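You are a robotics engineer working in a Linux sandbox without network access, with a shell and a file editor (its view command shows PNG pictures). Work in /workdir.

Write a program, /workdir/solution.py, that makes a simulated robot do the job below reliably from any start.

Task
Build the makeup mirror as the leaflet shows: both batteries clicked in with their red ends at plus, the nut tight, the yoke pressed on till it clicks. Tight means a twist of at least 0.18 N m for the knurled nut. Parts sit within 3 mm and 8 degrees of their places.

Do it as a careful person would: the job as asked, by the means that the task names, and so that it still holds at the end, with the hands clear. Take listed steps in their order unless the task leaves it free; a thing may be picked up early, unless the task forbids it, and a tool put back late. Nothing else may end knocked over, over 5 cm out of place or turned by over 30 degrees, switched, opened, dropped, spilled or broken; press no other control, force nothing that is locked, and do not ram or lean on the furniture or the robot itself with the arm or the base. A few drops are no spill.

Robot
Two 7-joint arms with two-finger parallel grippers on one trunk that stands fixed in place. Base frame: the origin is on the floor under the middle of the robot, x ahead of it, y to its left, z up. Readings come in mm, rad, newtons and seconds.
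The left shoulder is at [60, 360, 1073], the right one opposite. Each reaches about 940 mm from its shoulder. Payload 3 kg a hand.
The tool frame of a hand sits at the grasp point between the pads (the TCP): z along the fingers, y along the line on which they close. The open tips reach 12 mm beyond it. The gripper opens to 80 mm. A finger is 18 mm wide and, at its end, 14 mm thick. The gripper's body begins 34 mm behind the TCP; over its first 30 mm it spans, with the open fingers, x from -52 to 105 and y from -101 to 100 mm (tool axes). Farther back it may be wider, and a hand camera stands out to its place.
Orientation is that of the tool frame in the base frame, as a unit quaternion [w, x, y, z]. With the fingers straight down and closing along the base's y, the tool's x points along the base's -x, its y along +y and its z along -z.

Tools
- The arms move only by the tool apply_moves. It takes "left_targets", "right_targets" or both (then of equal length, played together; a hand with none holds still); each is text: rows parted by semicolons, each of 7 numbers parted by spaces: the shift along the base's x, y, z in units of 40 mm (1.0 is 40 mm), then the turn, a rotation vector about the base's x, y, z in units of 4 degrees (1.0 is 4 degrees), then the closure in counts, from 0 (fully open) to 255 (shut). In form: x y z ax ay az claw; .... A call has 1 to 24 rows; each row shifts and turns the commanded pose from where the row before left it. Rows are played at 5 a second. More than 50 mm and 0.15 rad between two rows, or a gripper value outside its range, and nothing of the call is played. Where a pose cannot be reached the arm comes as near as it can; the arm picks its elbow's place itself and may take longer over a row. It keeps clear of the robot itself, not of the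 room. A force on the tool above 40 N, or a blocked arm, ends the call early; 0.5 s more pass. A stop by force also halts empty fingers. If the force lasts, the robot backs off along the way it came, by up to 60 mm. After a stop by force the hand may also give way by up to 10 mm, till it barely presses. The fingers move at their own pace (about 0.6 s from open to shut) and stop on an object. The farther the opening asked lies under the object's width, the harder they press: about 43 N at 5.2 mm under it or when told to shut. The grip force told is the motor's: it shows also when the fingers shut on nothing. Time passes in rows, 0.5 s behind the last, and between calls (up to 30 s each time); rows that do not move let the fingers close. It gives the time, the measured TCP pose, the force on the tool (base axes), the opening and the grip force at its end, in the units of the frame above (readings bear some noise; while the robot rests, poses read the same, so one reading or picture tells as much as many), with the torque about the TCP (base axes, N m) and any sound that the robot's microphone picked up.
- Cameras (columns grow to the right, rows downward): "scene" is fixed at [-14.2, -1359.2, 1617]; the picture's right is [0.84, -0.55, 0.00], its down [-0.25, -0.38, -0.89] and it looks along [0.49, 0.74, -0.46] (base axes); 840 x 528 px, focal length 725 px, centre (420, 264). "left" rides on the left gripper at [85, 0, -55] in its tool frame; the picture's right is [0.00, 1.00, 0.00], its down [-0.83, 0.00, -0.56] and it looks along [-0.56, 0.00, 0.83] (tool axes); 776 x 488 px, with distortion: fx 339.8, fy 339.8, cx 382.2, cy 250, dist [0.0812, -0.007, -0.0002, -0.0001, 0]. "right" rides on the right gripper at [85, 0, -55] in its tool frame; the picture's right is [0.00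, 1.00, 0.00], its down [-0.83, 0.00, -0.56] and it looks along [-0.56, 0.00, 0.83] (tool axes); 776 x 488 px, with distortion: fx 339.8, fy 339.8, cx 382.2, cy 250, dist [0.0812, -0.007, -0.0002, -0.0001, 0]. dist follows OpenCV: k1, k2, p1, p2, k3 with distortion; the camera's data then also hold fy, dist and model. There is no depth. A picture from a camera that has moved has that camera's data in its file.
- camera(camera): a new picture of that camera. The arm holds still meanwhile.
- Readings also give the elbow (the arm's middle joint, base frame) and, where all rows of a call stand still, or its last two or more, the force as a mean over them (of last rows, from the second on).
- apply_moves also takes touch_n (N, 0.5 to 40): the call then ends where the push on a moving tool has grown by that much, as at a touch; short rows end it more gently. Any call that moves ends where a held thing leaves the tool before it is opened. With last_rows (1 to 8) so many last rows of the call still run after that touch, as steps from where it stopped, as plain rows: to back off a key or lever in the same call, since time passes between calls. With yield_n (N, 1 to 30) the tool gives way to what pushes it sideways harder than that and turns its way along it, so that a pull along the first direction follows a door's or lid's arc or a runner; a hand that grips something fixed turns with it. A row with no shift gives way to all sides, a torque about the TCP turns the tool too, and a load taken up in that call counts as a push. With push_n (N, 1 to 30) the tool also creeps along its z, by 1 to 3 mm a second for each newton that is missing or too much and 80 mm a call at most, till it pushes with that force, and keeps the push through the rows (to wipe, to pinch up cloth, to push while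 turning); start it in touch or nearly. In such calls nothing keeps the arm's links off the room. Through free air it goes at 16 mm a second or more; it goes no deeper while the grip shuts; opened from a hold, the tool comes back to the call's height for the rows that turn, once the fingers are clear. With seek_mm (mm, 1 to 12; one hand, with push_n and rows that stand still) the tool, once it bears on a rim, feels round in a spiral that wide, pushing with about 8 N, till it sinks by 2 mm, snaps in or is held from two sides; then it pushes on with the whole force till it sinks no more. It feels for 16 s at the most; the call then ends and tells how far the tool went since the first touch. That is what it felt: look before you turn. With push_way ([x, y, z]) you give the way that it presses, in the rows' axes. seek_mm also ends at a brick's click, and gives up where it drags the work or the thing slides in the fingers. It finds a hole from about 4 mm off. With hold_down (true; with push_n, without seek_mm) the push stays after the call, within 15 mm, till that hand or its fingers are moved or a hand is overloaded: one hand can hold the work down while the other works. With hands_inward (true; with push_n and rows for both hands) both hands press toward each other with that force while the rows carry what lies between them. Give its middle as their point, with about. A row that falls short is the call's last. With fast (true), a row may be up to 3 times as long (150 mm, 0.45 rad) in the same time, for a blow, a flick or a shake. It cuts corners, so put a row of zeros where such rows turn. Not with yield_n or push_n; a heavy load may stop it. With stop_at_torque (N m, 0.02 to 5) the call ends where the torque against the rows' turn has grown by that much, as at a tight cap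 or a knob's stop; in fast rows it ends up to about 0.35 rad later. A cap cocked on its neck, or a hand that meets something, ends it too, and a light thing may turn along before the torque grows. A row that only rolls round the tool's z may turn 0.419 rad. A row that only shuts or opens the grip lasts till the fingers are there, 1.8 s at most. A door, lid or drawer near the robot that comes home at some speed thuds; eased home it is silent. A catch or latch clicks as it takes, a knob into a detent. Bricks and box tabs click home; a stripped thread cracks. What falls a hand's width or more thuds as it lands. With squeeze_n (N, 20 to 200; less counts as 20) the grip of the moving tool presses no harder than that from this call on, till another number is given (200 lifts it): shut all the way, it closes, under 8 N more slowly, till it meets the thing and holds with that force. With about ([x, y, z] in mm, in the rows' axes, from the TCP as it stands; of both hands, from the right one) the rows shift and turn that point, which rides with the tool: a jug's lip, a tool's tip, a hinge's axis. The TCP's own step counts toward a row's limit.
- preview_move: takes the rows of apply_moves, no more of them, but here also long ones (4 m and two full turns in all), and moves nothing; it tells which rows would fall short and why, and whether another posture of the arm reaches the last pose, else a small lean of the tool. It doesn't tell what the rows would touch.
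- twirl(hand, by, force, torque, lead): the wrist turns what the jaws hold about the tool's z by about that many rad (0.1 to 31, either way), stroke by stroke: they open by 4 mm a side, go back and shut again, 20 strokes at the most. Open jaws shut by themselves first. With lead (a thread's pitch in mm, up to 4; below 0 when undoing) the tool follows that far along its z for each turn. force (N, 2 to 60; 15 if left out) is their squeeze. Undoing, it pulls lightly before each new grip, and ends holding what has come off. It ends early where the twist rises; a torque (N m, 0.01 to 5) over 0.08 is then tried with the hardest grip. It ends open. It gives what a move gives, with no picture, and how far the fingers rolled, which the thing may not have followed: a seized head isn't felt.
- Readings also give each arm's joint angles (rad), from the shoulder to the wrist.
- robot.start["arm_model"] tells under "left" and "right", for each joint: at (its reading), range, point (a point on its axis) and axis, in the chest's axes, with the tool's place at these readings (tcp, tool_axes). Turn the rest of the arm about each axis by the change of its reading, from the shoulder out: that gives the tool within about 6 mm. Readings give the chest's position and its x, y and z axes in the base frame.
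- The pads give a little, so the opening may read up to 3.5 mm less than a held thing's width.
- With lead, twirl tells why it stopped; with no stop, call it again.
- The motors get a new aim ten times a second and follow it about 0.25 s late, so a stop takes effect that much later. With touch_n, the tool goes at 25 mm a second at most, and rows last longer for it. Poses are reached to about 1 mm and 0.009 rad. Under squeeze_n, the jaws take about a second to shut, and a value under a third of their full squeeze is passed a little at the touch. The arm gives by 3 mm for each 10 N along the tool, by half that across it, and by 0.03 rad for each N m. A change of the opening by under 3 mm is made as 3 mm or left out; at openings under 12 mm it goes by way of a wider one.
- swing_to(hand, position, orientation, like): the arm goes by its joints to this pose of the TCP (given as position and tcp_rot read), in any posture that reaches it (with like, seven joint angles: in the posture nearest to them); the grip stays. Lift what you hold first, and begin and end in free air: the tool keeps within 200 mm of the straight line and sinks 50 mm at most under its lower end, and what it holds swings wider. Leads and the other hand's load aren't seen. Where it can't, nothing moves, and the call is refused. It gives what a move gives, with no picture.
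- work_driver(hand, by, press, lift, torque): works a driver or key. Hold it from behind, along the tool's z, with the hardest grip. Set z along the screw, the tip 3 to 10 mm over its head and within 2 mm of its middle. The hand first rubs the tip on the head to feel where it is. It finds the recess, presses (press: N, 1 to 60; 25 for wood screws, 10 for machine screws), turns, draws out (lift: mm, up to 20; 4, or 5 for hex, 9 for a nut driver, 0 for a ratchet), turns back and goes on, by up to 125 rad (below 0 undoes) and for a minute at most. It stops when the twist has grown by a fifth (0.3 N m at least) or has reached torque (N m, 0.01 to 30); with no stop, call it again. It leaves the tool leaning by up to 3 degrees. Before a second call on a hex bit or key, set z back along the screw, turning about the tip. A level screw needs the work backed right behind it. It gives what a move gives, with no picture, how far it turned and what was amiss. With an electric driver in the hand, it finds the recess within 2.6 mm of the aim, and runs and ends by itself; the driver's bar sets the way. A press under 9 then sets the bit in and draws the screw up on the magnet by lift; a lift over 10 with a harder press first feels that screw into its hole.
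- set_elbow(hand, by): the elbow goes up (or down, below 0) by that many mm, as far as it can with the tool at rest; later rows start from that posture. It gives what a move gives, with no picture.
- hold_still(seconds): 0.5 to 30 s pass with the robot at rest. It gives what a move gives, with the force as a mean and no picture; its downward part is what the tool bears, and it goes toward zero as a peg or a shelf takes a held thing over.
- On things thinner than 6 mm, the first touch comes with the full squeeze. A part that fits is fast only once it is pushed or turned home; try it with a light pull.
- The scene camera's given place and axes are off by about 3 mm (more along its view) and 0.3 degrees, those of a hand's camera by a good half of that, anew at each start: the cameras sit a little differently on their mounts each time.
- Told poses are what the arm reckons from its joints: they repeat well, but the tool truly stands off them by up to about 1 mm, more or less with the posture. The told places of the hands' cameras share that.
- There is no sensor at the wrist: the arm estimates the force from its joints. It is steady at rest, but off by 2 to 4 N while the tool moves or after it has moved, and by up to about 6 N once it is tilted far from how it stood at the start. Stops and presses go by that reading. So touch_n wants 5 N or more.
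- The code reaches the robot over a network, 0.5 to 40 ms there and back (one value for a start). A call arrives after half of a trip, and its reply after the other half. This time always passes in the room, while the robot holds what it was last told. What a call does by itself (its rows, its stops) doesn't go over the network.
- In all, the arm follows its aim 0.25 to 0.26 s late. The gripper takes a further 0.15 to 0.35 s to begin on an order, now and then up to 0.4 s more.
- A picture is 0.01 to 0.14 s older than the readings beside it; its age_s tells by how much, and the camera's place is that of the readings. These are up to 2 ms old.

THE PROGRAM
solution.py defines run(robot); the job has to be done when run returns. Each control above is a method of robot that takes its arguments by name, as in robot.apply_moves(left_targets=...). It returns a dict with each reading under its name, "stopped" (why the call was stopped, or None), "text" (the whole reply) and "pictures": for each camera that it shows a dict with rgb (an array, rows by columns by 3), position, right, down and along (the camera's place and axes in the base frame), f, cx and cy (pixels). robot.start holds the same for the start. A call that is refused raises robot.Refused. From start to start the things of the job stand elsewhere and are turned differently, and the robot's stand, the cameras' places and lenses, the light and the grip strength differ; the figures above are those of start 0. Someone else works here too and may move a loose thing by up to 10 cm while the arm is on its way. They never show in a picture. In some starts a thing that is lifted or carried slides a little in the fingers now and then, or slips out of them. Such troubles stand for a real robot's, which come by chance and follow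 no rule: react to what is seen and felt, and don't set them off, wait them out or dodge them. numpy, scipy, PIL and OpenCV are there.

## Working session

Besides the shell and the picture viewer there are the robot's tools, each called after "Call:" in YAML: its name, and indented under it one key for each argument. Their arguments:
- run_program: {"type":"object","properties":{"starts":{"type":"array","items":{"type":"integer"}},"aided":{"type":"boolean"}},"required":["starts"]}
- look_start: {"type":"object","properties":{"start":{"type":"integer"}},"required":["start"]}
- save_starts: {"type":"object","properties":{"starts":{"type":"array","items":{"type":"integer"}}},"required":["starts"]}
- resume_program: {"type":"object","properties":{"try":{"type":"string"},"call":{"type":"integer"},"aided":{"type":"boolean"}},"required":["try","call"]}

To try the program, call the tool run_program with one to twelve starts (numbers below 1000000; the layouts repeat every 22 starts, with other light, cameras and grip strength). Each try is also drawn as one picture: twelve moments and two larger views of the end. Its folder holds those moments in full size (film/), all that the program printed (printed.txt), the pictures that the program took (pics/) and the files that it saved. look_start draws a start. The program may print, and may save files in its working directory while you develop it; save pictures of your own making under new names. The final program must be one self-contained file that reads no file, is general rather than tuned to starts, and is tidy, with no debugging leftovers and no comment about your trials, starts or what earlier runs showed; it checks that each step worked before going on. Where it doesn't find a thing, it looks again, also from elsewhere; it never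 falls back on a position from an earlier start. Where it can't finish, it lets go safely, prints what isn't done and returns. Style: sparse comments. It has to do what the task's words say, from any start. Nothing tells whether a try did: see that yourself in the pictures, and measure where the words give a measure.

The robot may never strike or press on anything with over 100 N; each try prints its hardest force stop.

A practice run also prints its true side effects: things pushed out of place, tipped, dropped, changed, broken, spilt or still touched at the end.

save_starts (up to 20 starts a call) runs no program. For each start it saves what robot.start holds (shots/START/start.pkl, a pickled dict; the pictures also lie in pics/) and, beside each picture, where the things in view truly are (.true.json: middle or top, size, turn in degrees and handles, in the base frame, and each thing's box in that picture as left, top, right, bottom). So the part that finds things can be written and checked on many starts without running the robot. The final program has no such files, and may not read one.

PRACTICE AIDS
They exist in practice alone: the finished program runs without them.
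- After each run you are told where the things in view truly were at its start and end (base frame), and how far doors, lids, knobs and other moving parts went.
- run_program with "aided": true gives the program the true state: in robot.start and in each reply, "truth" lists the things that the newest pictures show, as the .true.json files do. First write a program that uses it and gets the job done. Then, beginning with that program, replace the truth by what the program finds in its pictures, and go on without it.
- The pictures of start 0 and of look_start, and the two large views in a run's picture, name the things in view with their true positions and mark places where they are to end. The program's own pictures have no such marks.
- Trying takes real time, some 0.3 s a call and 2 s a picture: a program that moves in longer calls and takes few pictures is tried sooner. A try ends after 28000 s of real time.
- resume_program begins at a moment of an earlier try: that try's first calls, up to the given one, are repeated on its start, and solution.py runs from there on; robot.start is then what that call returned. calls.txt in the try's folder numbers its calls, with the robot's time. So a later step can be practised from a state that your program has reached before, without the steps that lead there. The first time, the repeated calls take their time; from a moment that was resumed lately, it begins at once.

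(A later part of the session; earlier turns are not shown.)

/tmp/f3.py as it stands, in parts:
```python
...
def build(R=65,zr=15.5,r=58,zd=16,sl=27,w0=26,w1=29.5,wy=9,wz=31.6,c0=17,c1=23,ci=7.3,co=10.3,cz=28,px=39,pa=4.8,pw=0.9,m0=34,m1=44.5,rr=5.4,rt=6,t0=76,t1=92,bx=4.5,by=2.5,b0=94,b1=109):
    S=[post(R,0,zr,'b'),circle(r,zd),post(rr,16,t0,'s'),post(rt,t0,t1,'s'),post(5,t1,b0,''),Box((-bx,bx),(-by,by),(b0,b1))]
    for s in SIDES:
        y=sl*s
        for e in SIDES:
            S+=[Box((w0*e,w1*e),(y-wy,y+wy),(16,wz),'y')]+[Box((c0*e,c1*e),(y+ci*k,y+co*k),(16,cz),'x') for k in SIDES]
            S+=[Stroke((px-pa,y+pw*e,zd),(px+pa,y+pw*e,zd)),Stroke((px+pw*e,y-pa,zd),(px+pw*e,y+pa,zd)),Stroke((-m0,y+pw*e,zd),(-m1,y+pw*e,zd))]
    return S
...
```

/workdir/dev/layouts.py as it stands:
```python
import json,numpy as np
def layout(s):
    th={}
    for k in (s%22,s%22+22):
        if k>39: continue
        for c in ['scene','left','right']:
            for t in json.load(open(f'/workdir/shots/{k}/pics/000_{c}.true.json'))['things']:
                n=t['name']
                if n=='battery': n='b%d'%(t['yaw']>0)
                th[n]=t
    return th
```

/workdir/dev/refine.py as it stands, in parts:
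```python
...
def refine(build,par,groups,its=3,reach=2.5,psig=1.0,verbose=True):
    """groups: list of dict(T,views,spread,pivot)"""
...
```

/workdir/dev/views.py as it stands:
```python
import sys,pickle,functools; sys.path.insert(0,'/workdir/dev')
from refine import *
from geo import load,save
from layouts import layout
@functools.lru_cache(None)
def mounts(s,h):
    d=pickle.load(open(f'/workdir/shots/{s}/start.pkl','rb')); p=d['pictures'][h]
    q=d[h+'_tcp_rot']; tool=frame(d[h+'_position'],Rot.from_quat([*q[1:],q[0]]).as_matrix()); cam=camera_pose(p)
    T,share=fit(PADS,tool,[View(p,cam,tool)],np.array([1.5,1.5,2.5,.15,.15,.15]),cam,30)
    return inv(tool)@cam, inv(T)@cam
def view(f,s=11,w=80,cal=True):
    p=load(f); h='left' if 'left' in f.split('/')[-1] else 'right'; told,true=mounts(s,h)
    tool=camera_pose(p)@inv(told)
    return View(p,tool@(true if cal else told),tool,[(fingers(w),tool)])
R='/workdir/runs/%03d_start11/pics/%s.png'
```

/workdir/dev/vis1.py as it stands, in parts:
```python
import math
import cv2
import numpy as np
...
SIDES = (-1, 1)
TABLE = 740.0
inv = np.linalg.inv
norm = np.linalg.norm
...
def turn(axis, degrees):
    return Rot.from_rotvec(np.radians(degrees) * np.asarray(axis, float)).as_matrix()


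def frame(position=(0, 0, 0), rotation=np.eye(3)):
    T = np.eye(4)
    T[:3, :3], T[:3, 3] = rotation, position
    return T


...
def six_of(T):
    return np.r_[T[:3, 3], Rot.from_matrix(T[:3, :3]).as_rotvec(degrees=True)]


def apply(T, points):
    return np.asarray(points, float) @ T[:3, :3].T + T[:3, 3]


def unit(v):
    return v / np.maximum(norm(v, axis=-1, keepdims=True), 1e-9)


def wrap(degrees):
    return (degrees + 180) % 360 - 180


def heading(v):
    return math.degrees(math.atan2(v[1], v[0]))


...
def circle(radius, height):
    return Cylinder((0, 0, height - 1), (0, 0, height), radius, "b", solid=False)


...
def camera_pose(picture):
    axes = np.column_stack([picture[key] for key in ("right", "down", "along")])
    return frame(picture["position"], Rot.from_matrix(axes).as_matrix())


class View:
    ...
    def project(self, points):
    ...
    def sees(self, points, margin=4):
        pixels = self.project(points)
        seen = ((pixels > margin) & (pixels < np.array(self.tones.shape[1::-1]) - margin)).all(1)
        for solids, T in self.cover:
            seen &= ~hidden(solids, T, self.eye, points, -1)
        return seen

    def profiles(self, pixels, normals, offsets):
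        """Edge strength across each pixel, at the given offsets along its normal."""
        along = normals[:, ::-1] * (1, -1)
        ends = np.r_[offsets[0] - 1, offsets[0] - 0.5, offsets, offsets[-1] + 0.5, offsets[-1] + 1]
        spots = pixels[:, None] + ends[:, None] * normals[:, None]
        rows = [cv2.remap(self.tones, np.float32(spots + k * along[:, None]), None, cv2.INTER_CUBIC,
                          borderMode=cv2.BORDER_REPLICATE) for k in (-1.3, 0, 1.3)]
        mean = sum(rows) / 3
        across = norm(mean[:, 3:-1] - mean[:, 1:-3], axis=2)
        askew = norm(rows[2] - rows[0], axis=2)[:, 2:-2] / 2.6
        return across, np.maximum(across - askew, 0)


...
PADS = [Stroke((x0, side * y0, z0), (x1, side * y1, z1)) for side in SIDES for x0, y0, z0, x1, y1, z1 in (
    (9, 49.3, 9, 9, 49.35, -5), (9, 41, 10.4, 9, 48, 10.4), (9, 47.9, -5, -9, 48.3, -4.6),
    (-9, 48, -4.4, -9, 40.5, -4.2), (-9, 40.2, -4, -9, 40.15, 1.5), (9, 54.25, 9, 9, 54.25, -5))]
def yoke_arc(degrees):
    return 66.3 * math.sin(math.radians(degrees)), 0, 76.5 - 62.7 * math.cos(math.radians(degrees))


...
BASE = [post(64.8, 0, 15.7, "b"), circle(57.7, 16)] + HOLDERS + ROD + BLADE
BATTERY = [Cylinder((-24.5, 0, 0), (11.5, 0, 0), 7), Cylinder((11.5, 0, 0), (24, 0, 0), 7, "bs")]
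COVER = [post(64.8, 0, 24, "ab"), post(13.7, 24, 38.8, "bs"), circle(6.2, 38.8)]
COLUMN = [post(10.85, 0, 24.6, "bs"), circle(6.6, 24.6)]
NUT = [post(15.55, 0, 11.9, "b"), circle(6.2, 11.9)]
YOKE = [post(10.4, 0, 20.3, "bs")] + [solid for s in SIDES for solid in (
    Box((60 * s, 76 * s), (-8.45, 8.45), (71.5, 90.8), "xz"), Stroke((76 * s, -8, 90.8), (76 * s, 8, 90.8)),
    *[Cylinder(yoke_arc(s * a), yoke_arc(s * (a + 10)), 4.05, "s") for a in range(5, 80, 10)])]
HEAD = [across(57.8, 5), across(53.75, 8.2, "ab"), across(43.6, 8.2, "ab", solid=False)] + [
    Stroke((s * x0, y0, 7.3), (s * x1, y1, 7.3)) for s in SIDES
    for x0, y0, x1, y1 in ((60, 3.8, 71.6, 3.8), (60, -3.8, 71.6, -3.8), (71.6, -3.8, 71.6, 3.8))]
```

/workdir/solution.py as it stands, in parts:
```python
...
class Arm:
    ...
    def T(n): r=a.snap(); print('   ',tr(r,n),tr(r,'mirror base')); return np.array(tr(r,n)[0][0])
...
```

View /tmp/a.png

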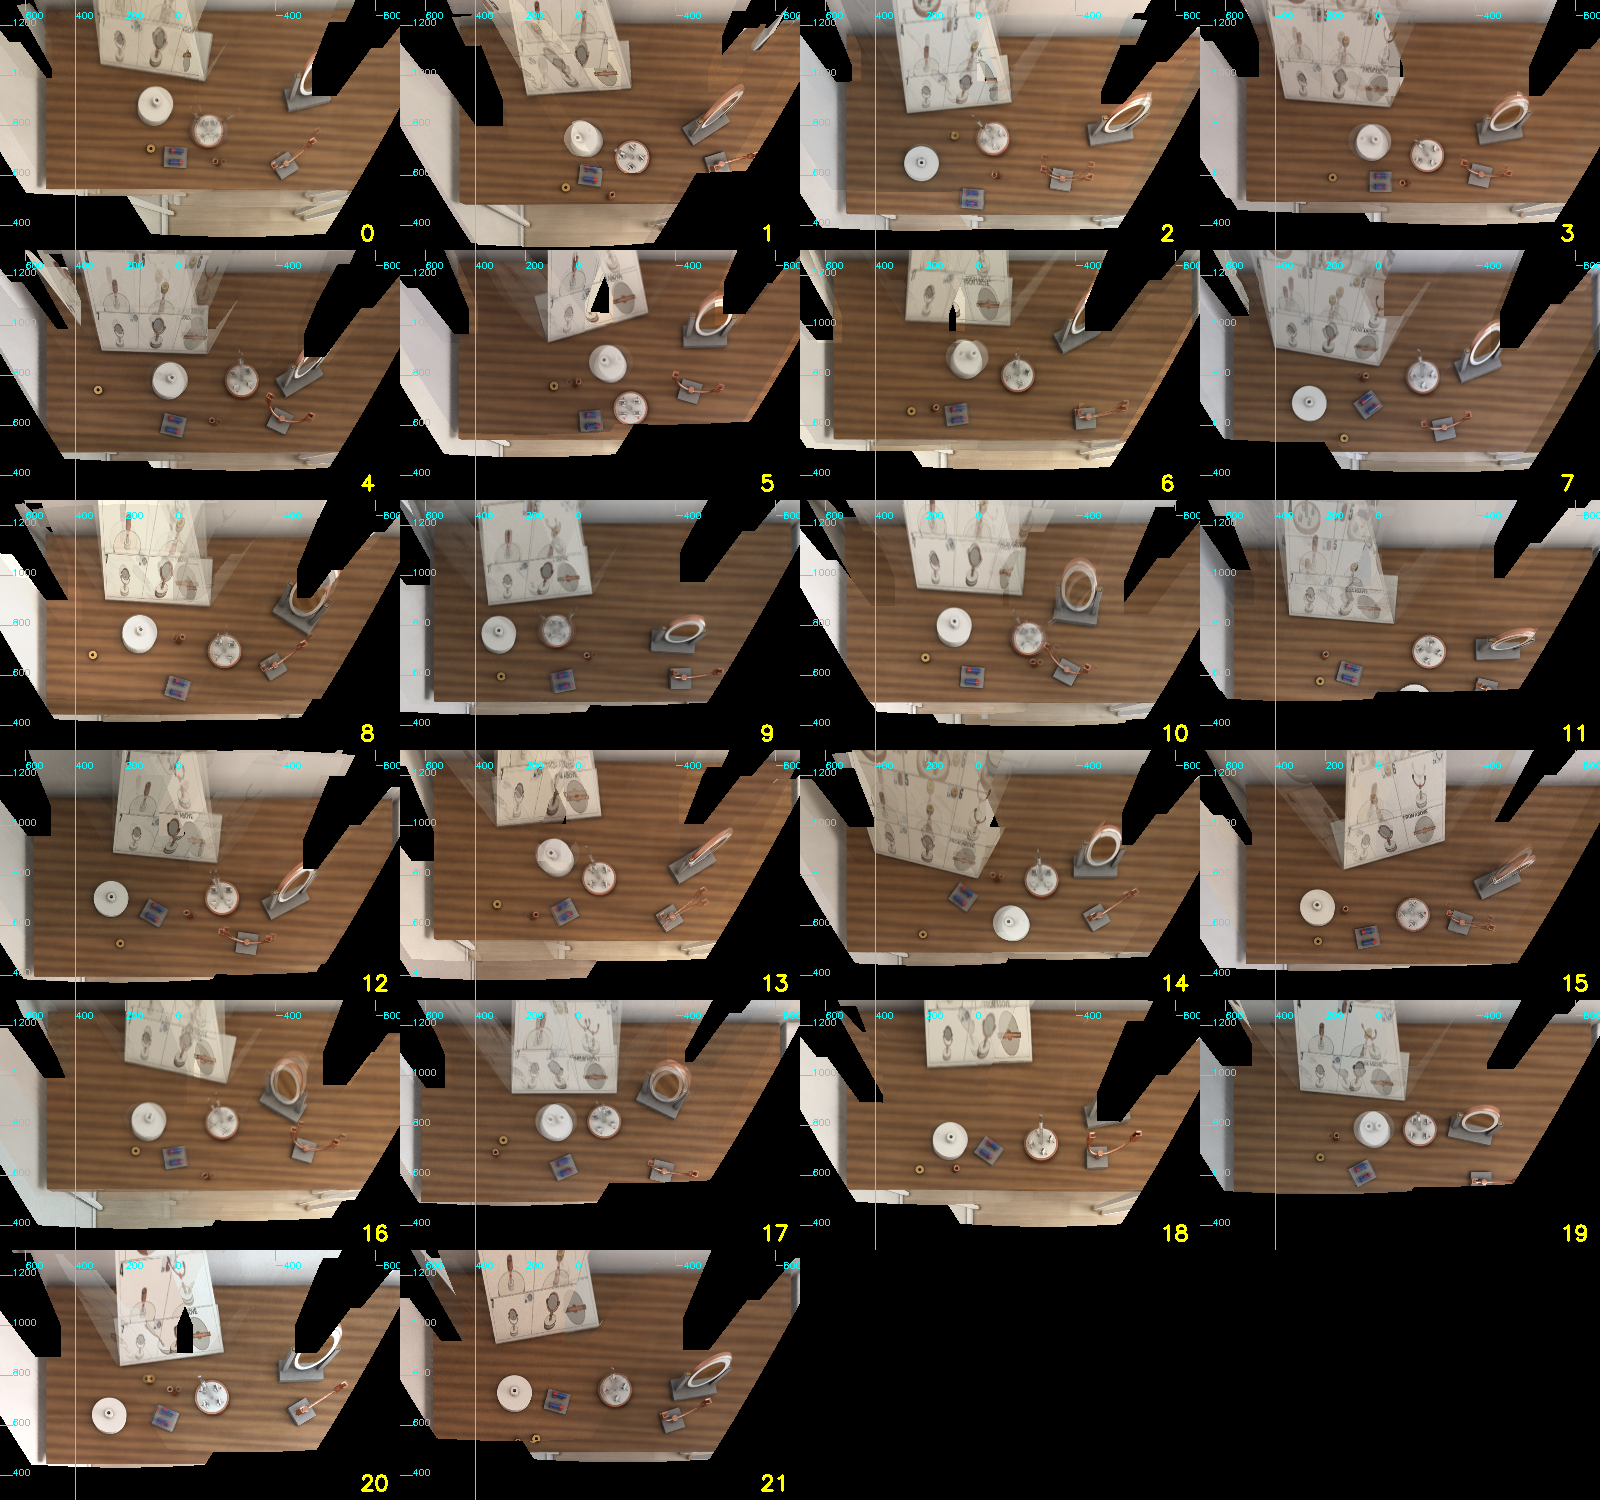

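```bash
cd /workdir
cat >> dev/vis1.py <<'E'


def ramp(values, low, high):
    return np.clip((values - low) / (high - low), 0, 1)


def wood_colour(view):
    x, y = np.mgrid[520:900:8, -620:340:8]
    points = np.c_[x.ravel(), y.ravel(), np.full(x.size, TABLE)]
    u, v = view.project(points[view.sees(points)]).astype(int).T
    colours = view.picture["rgb"][v, u].astype(float)
    warmth = (colours[:, 0] + 4) / (colours[:, 2] + 4)
    return np.median(colours[warmth > 0.8 * np.percentile(warmth, 90)], 0)


def colour_maps(view, wood):
    """How much each pixel looks like each material, judged against the table's wood."""
    smooth = cv2.GaussianBlur(view.picture["rgb"].astype(np.float32), (0, 0), 0.8)
    r, g, b = cv2.split(np.log((smooth + 4) / np.float32(wood + 4)))
    hue, warmth = r - 2 * g + b, (r - b) / 2
    plain = ramp(warmth, -0.14, -0.22) * ramp(hue, 0.2, 0.1)
    maps = dict(copper=ramp(hue, 0.05, 0.12) * ramp(hue, 0.6, 0.4) * ramp(warmth, -0.25, -0.15),
                brass=ramp(hue, -0.08, -0.16), blue=ramp(g - b, -0.45, -0.65) * ramp(r - g, 0, -0.25),
                red=ramp(hue, 0.3, 0.6) * ramp(r - g, -0.1, 0.15), white=plain * ramp(g, 0.4, 0.6),
                grey=plain * ramp(g, 0.7, 0.55), dark=ramp(g, -0.2, -0.6),
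                wood=ramp(abs(hue), 0.1, 0.05) * ramp(warmth, -0.16, -0.08))
    maps.update({"no " + name: 1 - values for name, values in maps.items()})
    return maps


def ring(radius, height, count=12):
    angle = np.arange(count) * 2 * np.pi / count
    return np.c_[radius * np.cos(angle), radius * np.sin(angle), np.full(count, height)]


def mirrored(*points):
    return [(s * x, t * y, z) for x, y, z in points for s in SIDES for t in (SIDES if y else (1,))]


def detect(probes, stance, yaws, views, area, cell, count=3):
    """Slides a pattern of (colour, points) over an area; gives the best (score, pose) pairs."""
    probes = [(colour, apply(stance, points)) for colour, points in probes]
    pad = int(max(norm(points[:, :2], axis=1).max() for _, points in probes) / cell) + 2
    xs, ys = (np.arange(low - pad * cell, high + pad * cell, cell) for low, high in area)
    grid = np.stack(np.meshgrid(xs, ys, [0.0], indexing="ij"), -1)[:, :, 0]
    shape = len(xs) - 2 * pad, len(ys) - 2 * pad

    @functools.cache
    def lookups(height):
        return [view.lookup(grid + height * Z) for view in views]

    @functools.cache
    def layer(colour, height):
        total = sum(weight * cv2.remap(view.colours[colour], pixels, None, cv2.INTER_LINEAR)
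                    for view, (pixels, weight) in zip(views, lookups(height)))
        return (total + 0.004) / (sum(weight for _, weight in lookups(height)) + 0.01)

    best, best_yaw = np.zeros(shape, np.float32), np.zeros(shape)
    for yaw in yaws:
        score = np.ones(shape, np.float32)
        for colour, points in probes:
            total = np.zeros(shape, np.float32)
            for x, y, z in points @ turn(Z, yaw).T:
                i, j = pad + round(x / cell), pad + round(y / cell)
                total += layer(colour, 2 * round(z / 2))[i:i + shape[0], j:j + shape[1]]
            score *= total / len(points)
        best_yaw[score > best] = yaw
        best = np.maximum(best, score)
    found = []
    for _ in range(count):
        i, j = np.unravel_index(best.argmax(), shape)
        pose = frame((xs[i + pad], ys[j + pad], 0), turn(Z, best_yaw[i, j])) @ stance
        found.append((float(best[i, j]) ** (1 / len(probes)), pose))
        cv2.circle(best, (int(j), int(i)), int(20 / cell), 0, -1)
    return found
E
python3 - <<'E'
s=open('/workdir/dev/vis1.py').read()
s=s.replace("import math\n","import functools\nimport math\n")
s=s.replace('''    def profiles(self''','''    def lookup(self, grid):
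        """Pixels for a grid of points, and weights that favour near, unblocked sight."""
        coarse = grid[::3, ::3].reshape(-1, 3)
        weight = self.sees(coarse) * (400 / norm(coarse - self.eye, axis=1)) ** 3
        weight = weight.reshape(grid[::3, ::3].shape[:2]).repeat(3, 0).repeat(3, 1)[:grid.shape[0], :grid.shape[1]]
        return np.float32(self.project(grid)), np.float32(weight)

    def profiles(self''')
open('/workdir/dev/vis1.py','w').write(s)
E
cat > /tmp/f7.py <<'E'
import sys,time; sys.path.insert(0,'/workdir/dev')
from views import *
UP=lambda z: frame((0,0,TABLE+z))
def upright(r,y,angles): return [(r*math.sin(math.radians(a)),y,r*math.cos(math.radians(a))) for a in angles]
K={
'mirror base':(BASE,[('copper',ring(61.5,16,16)),('white',ring(53,16,16)),('no white',ring(70,16))],UP(0),[0]),
'battery cover':(COVER,[('white',np.r_[ring(61,24,16),ring(35,24,8)]),('no white',ring(72,10,16)),('no white',ring(69,24,16))],UP(0),[0]),
'column':(COLUMN,[('copper',np.r_[ring(8.8,24,8),ring(4,6,4)]),('dark',ring(2,24,4)),('no copper',ring(15,24)),('wood',ring(26,12))],UP(0),[0]),
'knurled nut':(NUT,[('brass',ring(11,12)),('dark',ring(2,12,4)),('no brass',ring(20,12))],UP(0),[0]),
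'b0':(BATTERY,[('blue',[(x,0,0) for x in(-20,-14,-7,0,7)]),('red',[(15,0,0),(19,0,0),(22,0,0)]),('no blue',[(x,y,0) for x in(-18,-6,6) for y in(-12,12)])],UP(15),range(0,360,12)),
'yoke':(YOKE,[('copper',[yoke_arc(a) for a in range(-75,76,10)]),('copper',mirrored((74.5,0,90),(68,7,90),(62,7,90))),('copper',ring(6,20,6)),('no copper',mirrored((18,14,16),(35,14,24),(48,14,34)))],UP(12),range(0,180,3)),
'mirror head':(HEAD,[('copper',upright(58,0,range(-70,71,14))),('no wood',mirrored((66,0,6),(74,0,6))),('white',upright(49,8,range(0,360,30))+upright(49,-8,range(0,360,30))),('no wood',mirrored((80,35,-61)))],UP(73),range(0,180,4)),
'mirror leaflet':([],[('white',[(x,0.36*z,z) for x in range(-200,201,50) for z in(6,50)]),('wood',[(x,-10,0) for x in range(-200,201,25)]),('no white',mirrored((222,4,0),(222,0,0))),('white',[(x,2,6) for x in(-204,204)])],UP(0),range(-130,-50,3)),
}
if __name__=='__main__':
 for s in map(int,sys.argv[1:]):
  L=layout(s); V=[view(f'/workdir/shots/{s}/pics/000_{h}.png',s) for h in('left','right')]
  for v in V: v.colours=colour_maps(v,wood_colour(v))
  out=[];t0=time.time()
  for n,(m,pr,st,yaws) in K.items():
    f=detect(pr,st,yaws,V,((430,1080),(-680,430)),3)
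    if n not in L: out.append('%s %.2f (%d %d %d)'%(n[-4:],f[0][0],*f[0][1][:2,3],heading(f[0][1][:,0]))); continue
    d=[min(norm(T[:2,3]-L[k]['centre'][:2]) for k in ([n] if n!='b0' else ['b0','b1'])) for _,T in f]
    if n=='mirror leaflet': d=[abs(x-96) for x in d]
    good=[sc for (sc,_),e in zip(f,d) if e<8]; bad=[sc for (sc,_),e in zip(f,d) if e>40]
    out.append('%s %.2f/%.2f e%.0f%s'%(n[-4:],good[0] if good else 0,bad[0] if bad else 0,d[0],'' if d[0]<8 else '!!'))
  print(s,' | '.join(out),'%.1fs'%(time.time()-t0),flush=True)
E
python3 /tmp/f7.py $(seq 0 21)
```

```text
0 base 0.91/0.49 e1 | over 0.78/0.80 e240!! | lumn 0.90/0.78 e1 |  nut 0.89/0.00 e2 | b0 0.98/0.00 e3 | yoke 0.84/0.78 e2 | head 0.00/0.72 e758!! | flet 0.91 (1015 94 -100) 1.9s
1 base 0.93/0.49 e3 | over 0.79/0.83 e195!! | lumn 0.95/0.70 e1 |  nut 0.97/0.50 e3 | b0 0.98/0.00 e3 | yoke 0.74/0.74 e196!! | head 0.83/0.76 e4 | flet 0.95 (934 -14 -85) 1.9s
2 base 0.93/0.49 e1 | over 0.83/0.79 e3 | lumn 0.93/0.86 e2 |  nut 0.86/0.00 e2 | b0 0.99/0.00 e0 | yoke 0.97/0.74 e2 | head 0.80/0.81 e780!! | flet 0.93 (874 64 -85) 1.9s
3 base 0.96/0.47 e1 | over 0.78/0.79 e233!! | lumn 0.91/0.80 e1 |  nut 0.99/0.49 e1 | b0 0.99/0.00 e2 | yoke 0.96/0.68 e1 | head 0.82/0.83 e836!! | flet 0.91 (895 151 -94) 1.9s
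4 base 0.91/0.47 e1 | over 0.75/0.77 e301!! | lumn 0.89/0.83 e4 |  nut 0.87/0.00 e5 | b0 1.00/0.00 e4 | yoke 0.96/0.75 e2 | head 0.00/0.82 e701!! | flet 0.92/0.79 e1 1.9s
5 base 0.90/0.51 e5 | over 0.76/0.78 e182!! | lumn 0.81/0.85 e560!! |  nut 0.84/0.00 e2 | b0 0.99/0.00 e1 | yoke 0.96/0.64 e3 | head 0.78/0.70 e4 | flet 0.92 (997 -89 -73) 1.9s
6 base 0.90/0.50 e1 | over 0.79/0.78 e3 | lumn 0.94/0.83 e1 |  nut 0.89/0.49 e2 | b0 0.98/0.00 e4 | yoke 0.85/0.77 e0 | head 0.00/0.78 e613!! | flet 0.85 (1015 70 -94) 1.9s
7 base 0.91/0.49 e1 | over 0.87/0.80 e2 | lumn 0.83/0.80 e1 |  nut 0.90/0.00 e3 | b0 0.95/0.00 e1 | yoke 0.98/0.65 e3 | head 0.00/0.81 e686!! | flet 0.91/0.77 e7 1.9s
8 base 0.92/0.48 e4 | over 0.77/0.80 e350!! | lumn 0.87/0.80 e5 |  nut 0.86/0.48 e3 | b0 1.00/0.00 e5 | yoke 0.94/0.73 e2 | head 0.00/0.78 e700!! | flet 0.95 (886 70 -94) 1.9s
9 base 0.91/0.46 e1 | over 0.75/0.78 e236!! | lumn 0.90/0.79 e2 |  nut 0.97/0.48 e2 | b0 0.99/0.00 e2 | yoke 0.92/0.81 e6 | head 0.83/0.80 e1 | flet 0.92 (904 142 -85) 1.8s
10 base 0.92/0.47 e3 | over 0.76/0.77 e308!! | lumn 0.87/0.83 e4 |  nut 0.88/0.00 e3 | b0 0.99/0.00 e2 | yoke 0.98/0.66 e3 | head 0.00/0.76 e543!! | flet 0.92 (937 25 -94) 1.9s
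11 base 0.98/0.47 e1 | over 0.00/0.82 e204!! | lumn 0.93/0.64 e2 |  nut 0.99/0.48 e2 | b0 0.99/0.00 e1 | yoke 0.70/0.64 e5 | head 0.80/0.81 e796!! | flet 0.94/0.00 e4 1.8s
12 base 0.92/0.47 e2 | over 0.79/0.79 e2 | lumn 0.91/0.78 e0 |  nut 0.99/0.48 e2 | b0 0.91/0.00 e4 | yoke 0.94/0.73 e4 | head 0.00/0.81 e622!! | flet 0.88 (874 46 -97) 1.9s
13 base 0.91/0.45 e1 | over 0.77/0.78 e192!! | lumn 0.84/0.80 e3 |  nut 0.84/0.48 e2 | b0 0.97/0.00 e3 | yoke 0.91/0.80 e1 | head 0.79/0.75 e4 | flet 0.91 (1015 106 -85) 2.0s
14 base 0.95/0.53 e3 | over 0.84/0.80 e2 | lumn 0.87/0.79 e3 |  nut 0.55/0.48 e2 | b0 0.98/0.00 e2 | yoke 0.94/0.73 e1 | head 0.86/0.84 e5 | flet 0.92/0.78 e3 2.0s
15 base 0.98/0.47 e1 | over 0.82/0.83 e380!! | lumn 0.91/0.78 e1 |  nut 0.98/0.48 e0 | b0 1.00/0.00 e1 | yoke 0.96/0.74 e2 | head 0.82/0.80 e4 | flet 0.92/0.00 e1 2.0s
16 base 0.89/0.48 e4 | over 0.78/0.78 e5 | lumn 0.95/0.78 e2 |  nut 0.88/0.48 e2 | b0 0.98/0.00 e2 | yoke 0.87/0.69 e4 | head 0.74/0.66 e6 | flet 0.92 (1015 1 -103) 1.9s
17 base 0.87/0.51 e1 | over 0.78/0.79 e187!! | lumn 0.97/0.83 e2 |  nut 0.93/0.00 e3 | b0 0.99/0.00 e2 | yoke 0.91/0.75 e2 | head 0.82/0.80 e3 | flet 0.93 (931 49 -91) 1.9s
18 base 0.92/0.47 e1 | over 0.79/0.81 e360!! | lumn 0.92/0.76 e3 |  nut 0.98/0.48 e3 | b0 0.96/0.00 e3 | yoke 0.90/0.75 e6 | head 0.00/0.69 e645!! | flet 0.92 (1045 -17 -85) 1.9s
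19 base 0.94/0.49 e2 | over 0.82/0.78 e2 | lumn 0.93/0.57 e1 |  nut 0.95/0.48 e1 | b0 0.99/0.00 e1 | yoke 0.80/0.66 e1 | head 0.83/0.81 e4 | flet 0.90 (922 97 -97) 1.9s
20 base 0.93/0.46 e1 | over 0.83/0.78 e4 | lumn 0.89/0.78 e3 |  nut 0.84/0.50 e1 | b0 0.98/0.00 e4 | yoke 0.88/0.79 e3 | head 0.00/0.83 e612!! | flet 0.95 (868 13 -82) 2.0s
21 base 0.93/0.47 e1 | over 0.82/0.81 e2 | lumn 0.00/0.82 e742!! |  nut 0.91/0.00 e2 | b0 0.99/0.00 e4 | yoke 0.88/0.74 e1 | head 0.79/0.78 e4 | flet 0.94 (961 112 -79) 2.0s
```

```bash
mkdir -p /workdir/dev/src; cd /workdir; cp dev/vis1.py dev/src/a_vision.py; cat > dev/src/b_arm.py <<'E'


# ---------------------------------------------------------------- arms

DOWN = np.diag([-1.0, 1.0, -1.0])
OPEN = 80.0


class Trouble(Exception):
    """A step did not go as planned."""


def hand(yaw, lean=0.0, roll=0.0):
    """Fingers down with the camera toward yaw + 180; lean raises the camera's side."""
    return turn(Z, yaw) @ turn(X, roll) @ turn(Y, lean) @ DOWN


def shifted(T, by):
    return frame(T[:3, 3] + by, T[:3, :3])


def tilt_and_yaw(T):
    axis = np.cross(-Z, T[:3, 2])
    tilt = unit(axis) * math.atan2(norm(axis), -T[2, 2])
    return tilt, heading(-Rot.from_rotvec(-tilt).apply(T[:3, 0]))


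def gap(A, B):
    return norm(A[:3, 3] - B[:3, 3]), norm(six_of(inv(A) @ B)[3:])


class Arm:
    def __init__(self, robot, side):
        self.robot, self.side, self.reading, self.opening = robot, side, robot.start, OPEN
        chest = frame(robot.start["chest position"], np.transpose(robot.start["chest axes"]))
        self.shoulder = apply(chest, robot.start["arm_model"][side]["point"][0])
        self.roll_range = np.degrees(robot.start["arm_model"][side]["range"][6])
        self.told_mount = inv(self.pose) @ camera_pose(robot.start["pictures"][side])
        self.mount = self.told_mount

    def read(self, name):
        return np.array(self.reading[f"{self.side}_{name}"], float)

    @property
    def pose(self):
        return frame(self.read("position"), Rot.from_quat(np.roll(self.read("tcp_rot"), -1)).as_matrix())

    @property
    def width(self):
        return float(self.read("grip_width"))

    def posture(self, T):
        """Estimates the wrist's centre, its bend and its roll with the elbow up."""
        flange, z = apply(T, (0, 0, -207)), T[:3, 2]
        wrist = flange - 88 * unit(flange - self.shoulder)
        for _ in range(3):
            span = wrist - self.shoulder
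            length = np.clip(norm(span), 100, 719)
            corner = math.degrees(math.acos((length ** 2 + 393 ** 2 - 327 ** 2) / (2 * length * 393)))
            across_arm = unit(np.cross(Z, span))
            forearm = turn(across_arm, corner + 12) @ unit(span)
            pin = np.cross(forearm, z)
            sign = 1 if pin @ across_arm > -0.3 * norm(pin) else -1
            pin = sign * unit(pin)
            wrist = flange - 88 * np.cross(z, pin)
        bend = sign * math.degrees(math.acos(np.clip(forearm @ z, -1, 1)))
        roll = math.degrees(math.atan2(np.cross(pin, T[:3, 1]) @ z, pin @ T[:3, 1]))
        middle = self.roll_range.mean()
        return wrist, bend, middle + wrap(roll - middle)

    def route(self, start, goal, step=40.0, spin=8.0):
        """Poses from start to goal, turning the way round that keeps the wrist in its range."""
        (tilt0, yaw0), (tilt1, yaw1) = tilt_and_yaw(start), tilt_and_yaw(goal)
        radial0, radial1 = (heading(T[:3, 3] - self.shoulder) for T in (start, goal))
        wanted = radial1 - radial0 - (self.posture(goal)[2] - self.posture(start)[2])
        swing = wrap(yaw1 - yaw0)
        if abs(swing) > 20:
            swing += 360 * round((wanted - swing) / 360)
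        shift = goal[:3, 3] - start[:3, 3]
        count = math.ceil(max(norm(shift) / step, math.hypot(swing, np.degrees(norm(tilt1 - tilt0))) / spin, 1))
        speeds = np.r_[0.3, 0.7, np.ones(count - 2), 0.7, 0.3] if count > 1 else np.ones(1)
        return [frame(start[:3, 3] + k * shift, Rot.from_rotvec(tilt0 + k * (tilt1 - tilt0)).as_matrix()
                      @ hand(yaw0 + k * swing)) for k in np.cumsum(speeds) / speeds.sum()]

    def rows(self, start, poses):
        claw = round(255 * (1 - self.opening / OPEN))
        for a, b in zip([start] + poses, poses):
            spin = Rot.from_matrix(b[:3, :3] @ a[:3, :3].T).as_rotvec(degrees=True)
            yield " ".join(f"{v:.4f}" for v in np.r_[(b[:3, 3] - a[:3, 3]) / 40, spin / 4]) + f" {claw}"

    def play(self, poses, **options):
        """Moves through the poses; gives why the robot stopped early, or None."""
        rows = list(self.rows(self.pose, poses))
        for i in range(0, len(rows), 24):
            self.reading = self.robot.apply_moves(**{f"{self.side}_targets": ";".join(rows[i:i + 24])}, **options)
            if self.reading["stopped"]:
                break
        log_move(self, poses[-1], len(rows), options)  #D
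        return self.reading["stopped"]

    def move(self, goal, step=40.0, **options):
        return self.play(self.route(self.pose, goal, step), **options)
E
cat > dev/src/z_debug.py <<'E'


import pickle, time as _time
def extra(r): return [l[:110] for l in r['text'].split('\n') if not l.startswith(('left','right','chest','time','head pan','stops so'))]
def f1(v): return '('+' '.join('%.1f'%x for x in np.ravel(v))+')'
def f2(v): return '('+' '.join('%.2f'%x for x in np.ravel(v))+')'
CALLS=[0]
def log(*a): print('[%d]'%CALLS[0],*a)
def log_move(arm,goal,n,options):
    e=arm.pose[:3,3]-goal[:3,3]
    log('  mv',arm.side[0],'t%.0f'%arm.reading['time_s'],n,f1(arm.pose[:3,3]),'y%.0f'%tilt_and_yaw(arm.pose)[1],'e',f1(e),'%.1f'%gap(arm.pose,goal)[1],'F',f1(arm.read('ft_force')),'Tz %.2f'%arm.read('wrist_torque')[2],'w%.1f'%arm.width,options or '',extra(arm.reading) or '')
class Counting:
    def __init__(s,r): s._r=r; s.start=r.start; s.Refused=r.Refused; s.truth=r.start.get('truth',[])
    def __getattr__(s,n):
        f=getattr(s._r,n)
        def g(**k):
            CALLS[0]+=1; r=f(**k)
            if r.get('truth'): s.truth=r['truth']
            return r
        return g
E
cat > dev/build.py <<'E'
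import sys
# usage: build.py [final] files...
a=sys.argv[1:]; final=a and a[0]=='final'
if final: a=a[1:]
src=''.join(open('/workdir/dev/src/'+f+'.py').read() for f in a)
if final: src=''.join(l for l in src.splitlines(True) if not l.rstrip().endswith('#D'))
else: src+=open('/workdir/dev/src/z_debug.py').read()
open('/workdir/solution.py','w').write(src); compile(src,'s','exec'); print(len(src.splitlines()),'lines')
E
cat > dev/src/x1.py <<'E'

def run(robot):
    robot=Counting(robot)
    L,R=Arm(robot,'left'),Arm(robot,'right')
    def post_(a):
        w,b,r=a.posture(a.pose); j=np.degrees(a.read('joint angles')); print('   model bend %.0f roll %.0f dist %.0f'%(b,r,norm(w-a.shoulder)),'true',f1(j),f1(a.read('elbow')))
    for a,p,lean in((L,(560,150,1030),12),(L,(480,330,1080),5),(R,(560,-130,1030),12),(R,(560,-460,1030),12)):
        a.move(frame(p,hand(0,lean))); post_(a); robot.camera(camera=a.side)
E
python3 dev/build.py a_vision b_arm x1
```

```text
516 lines
```

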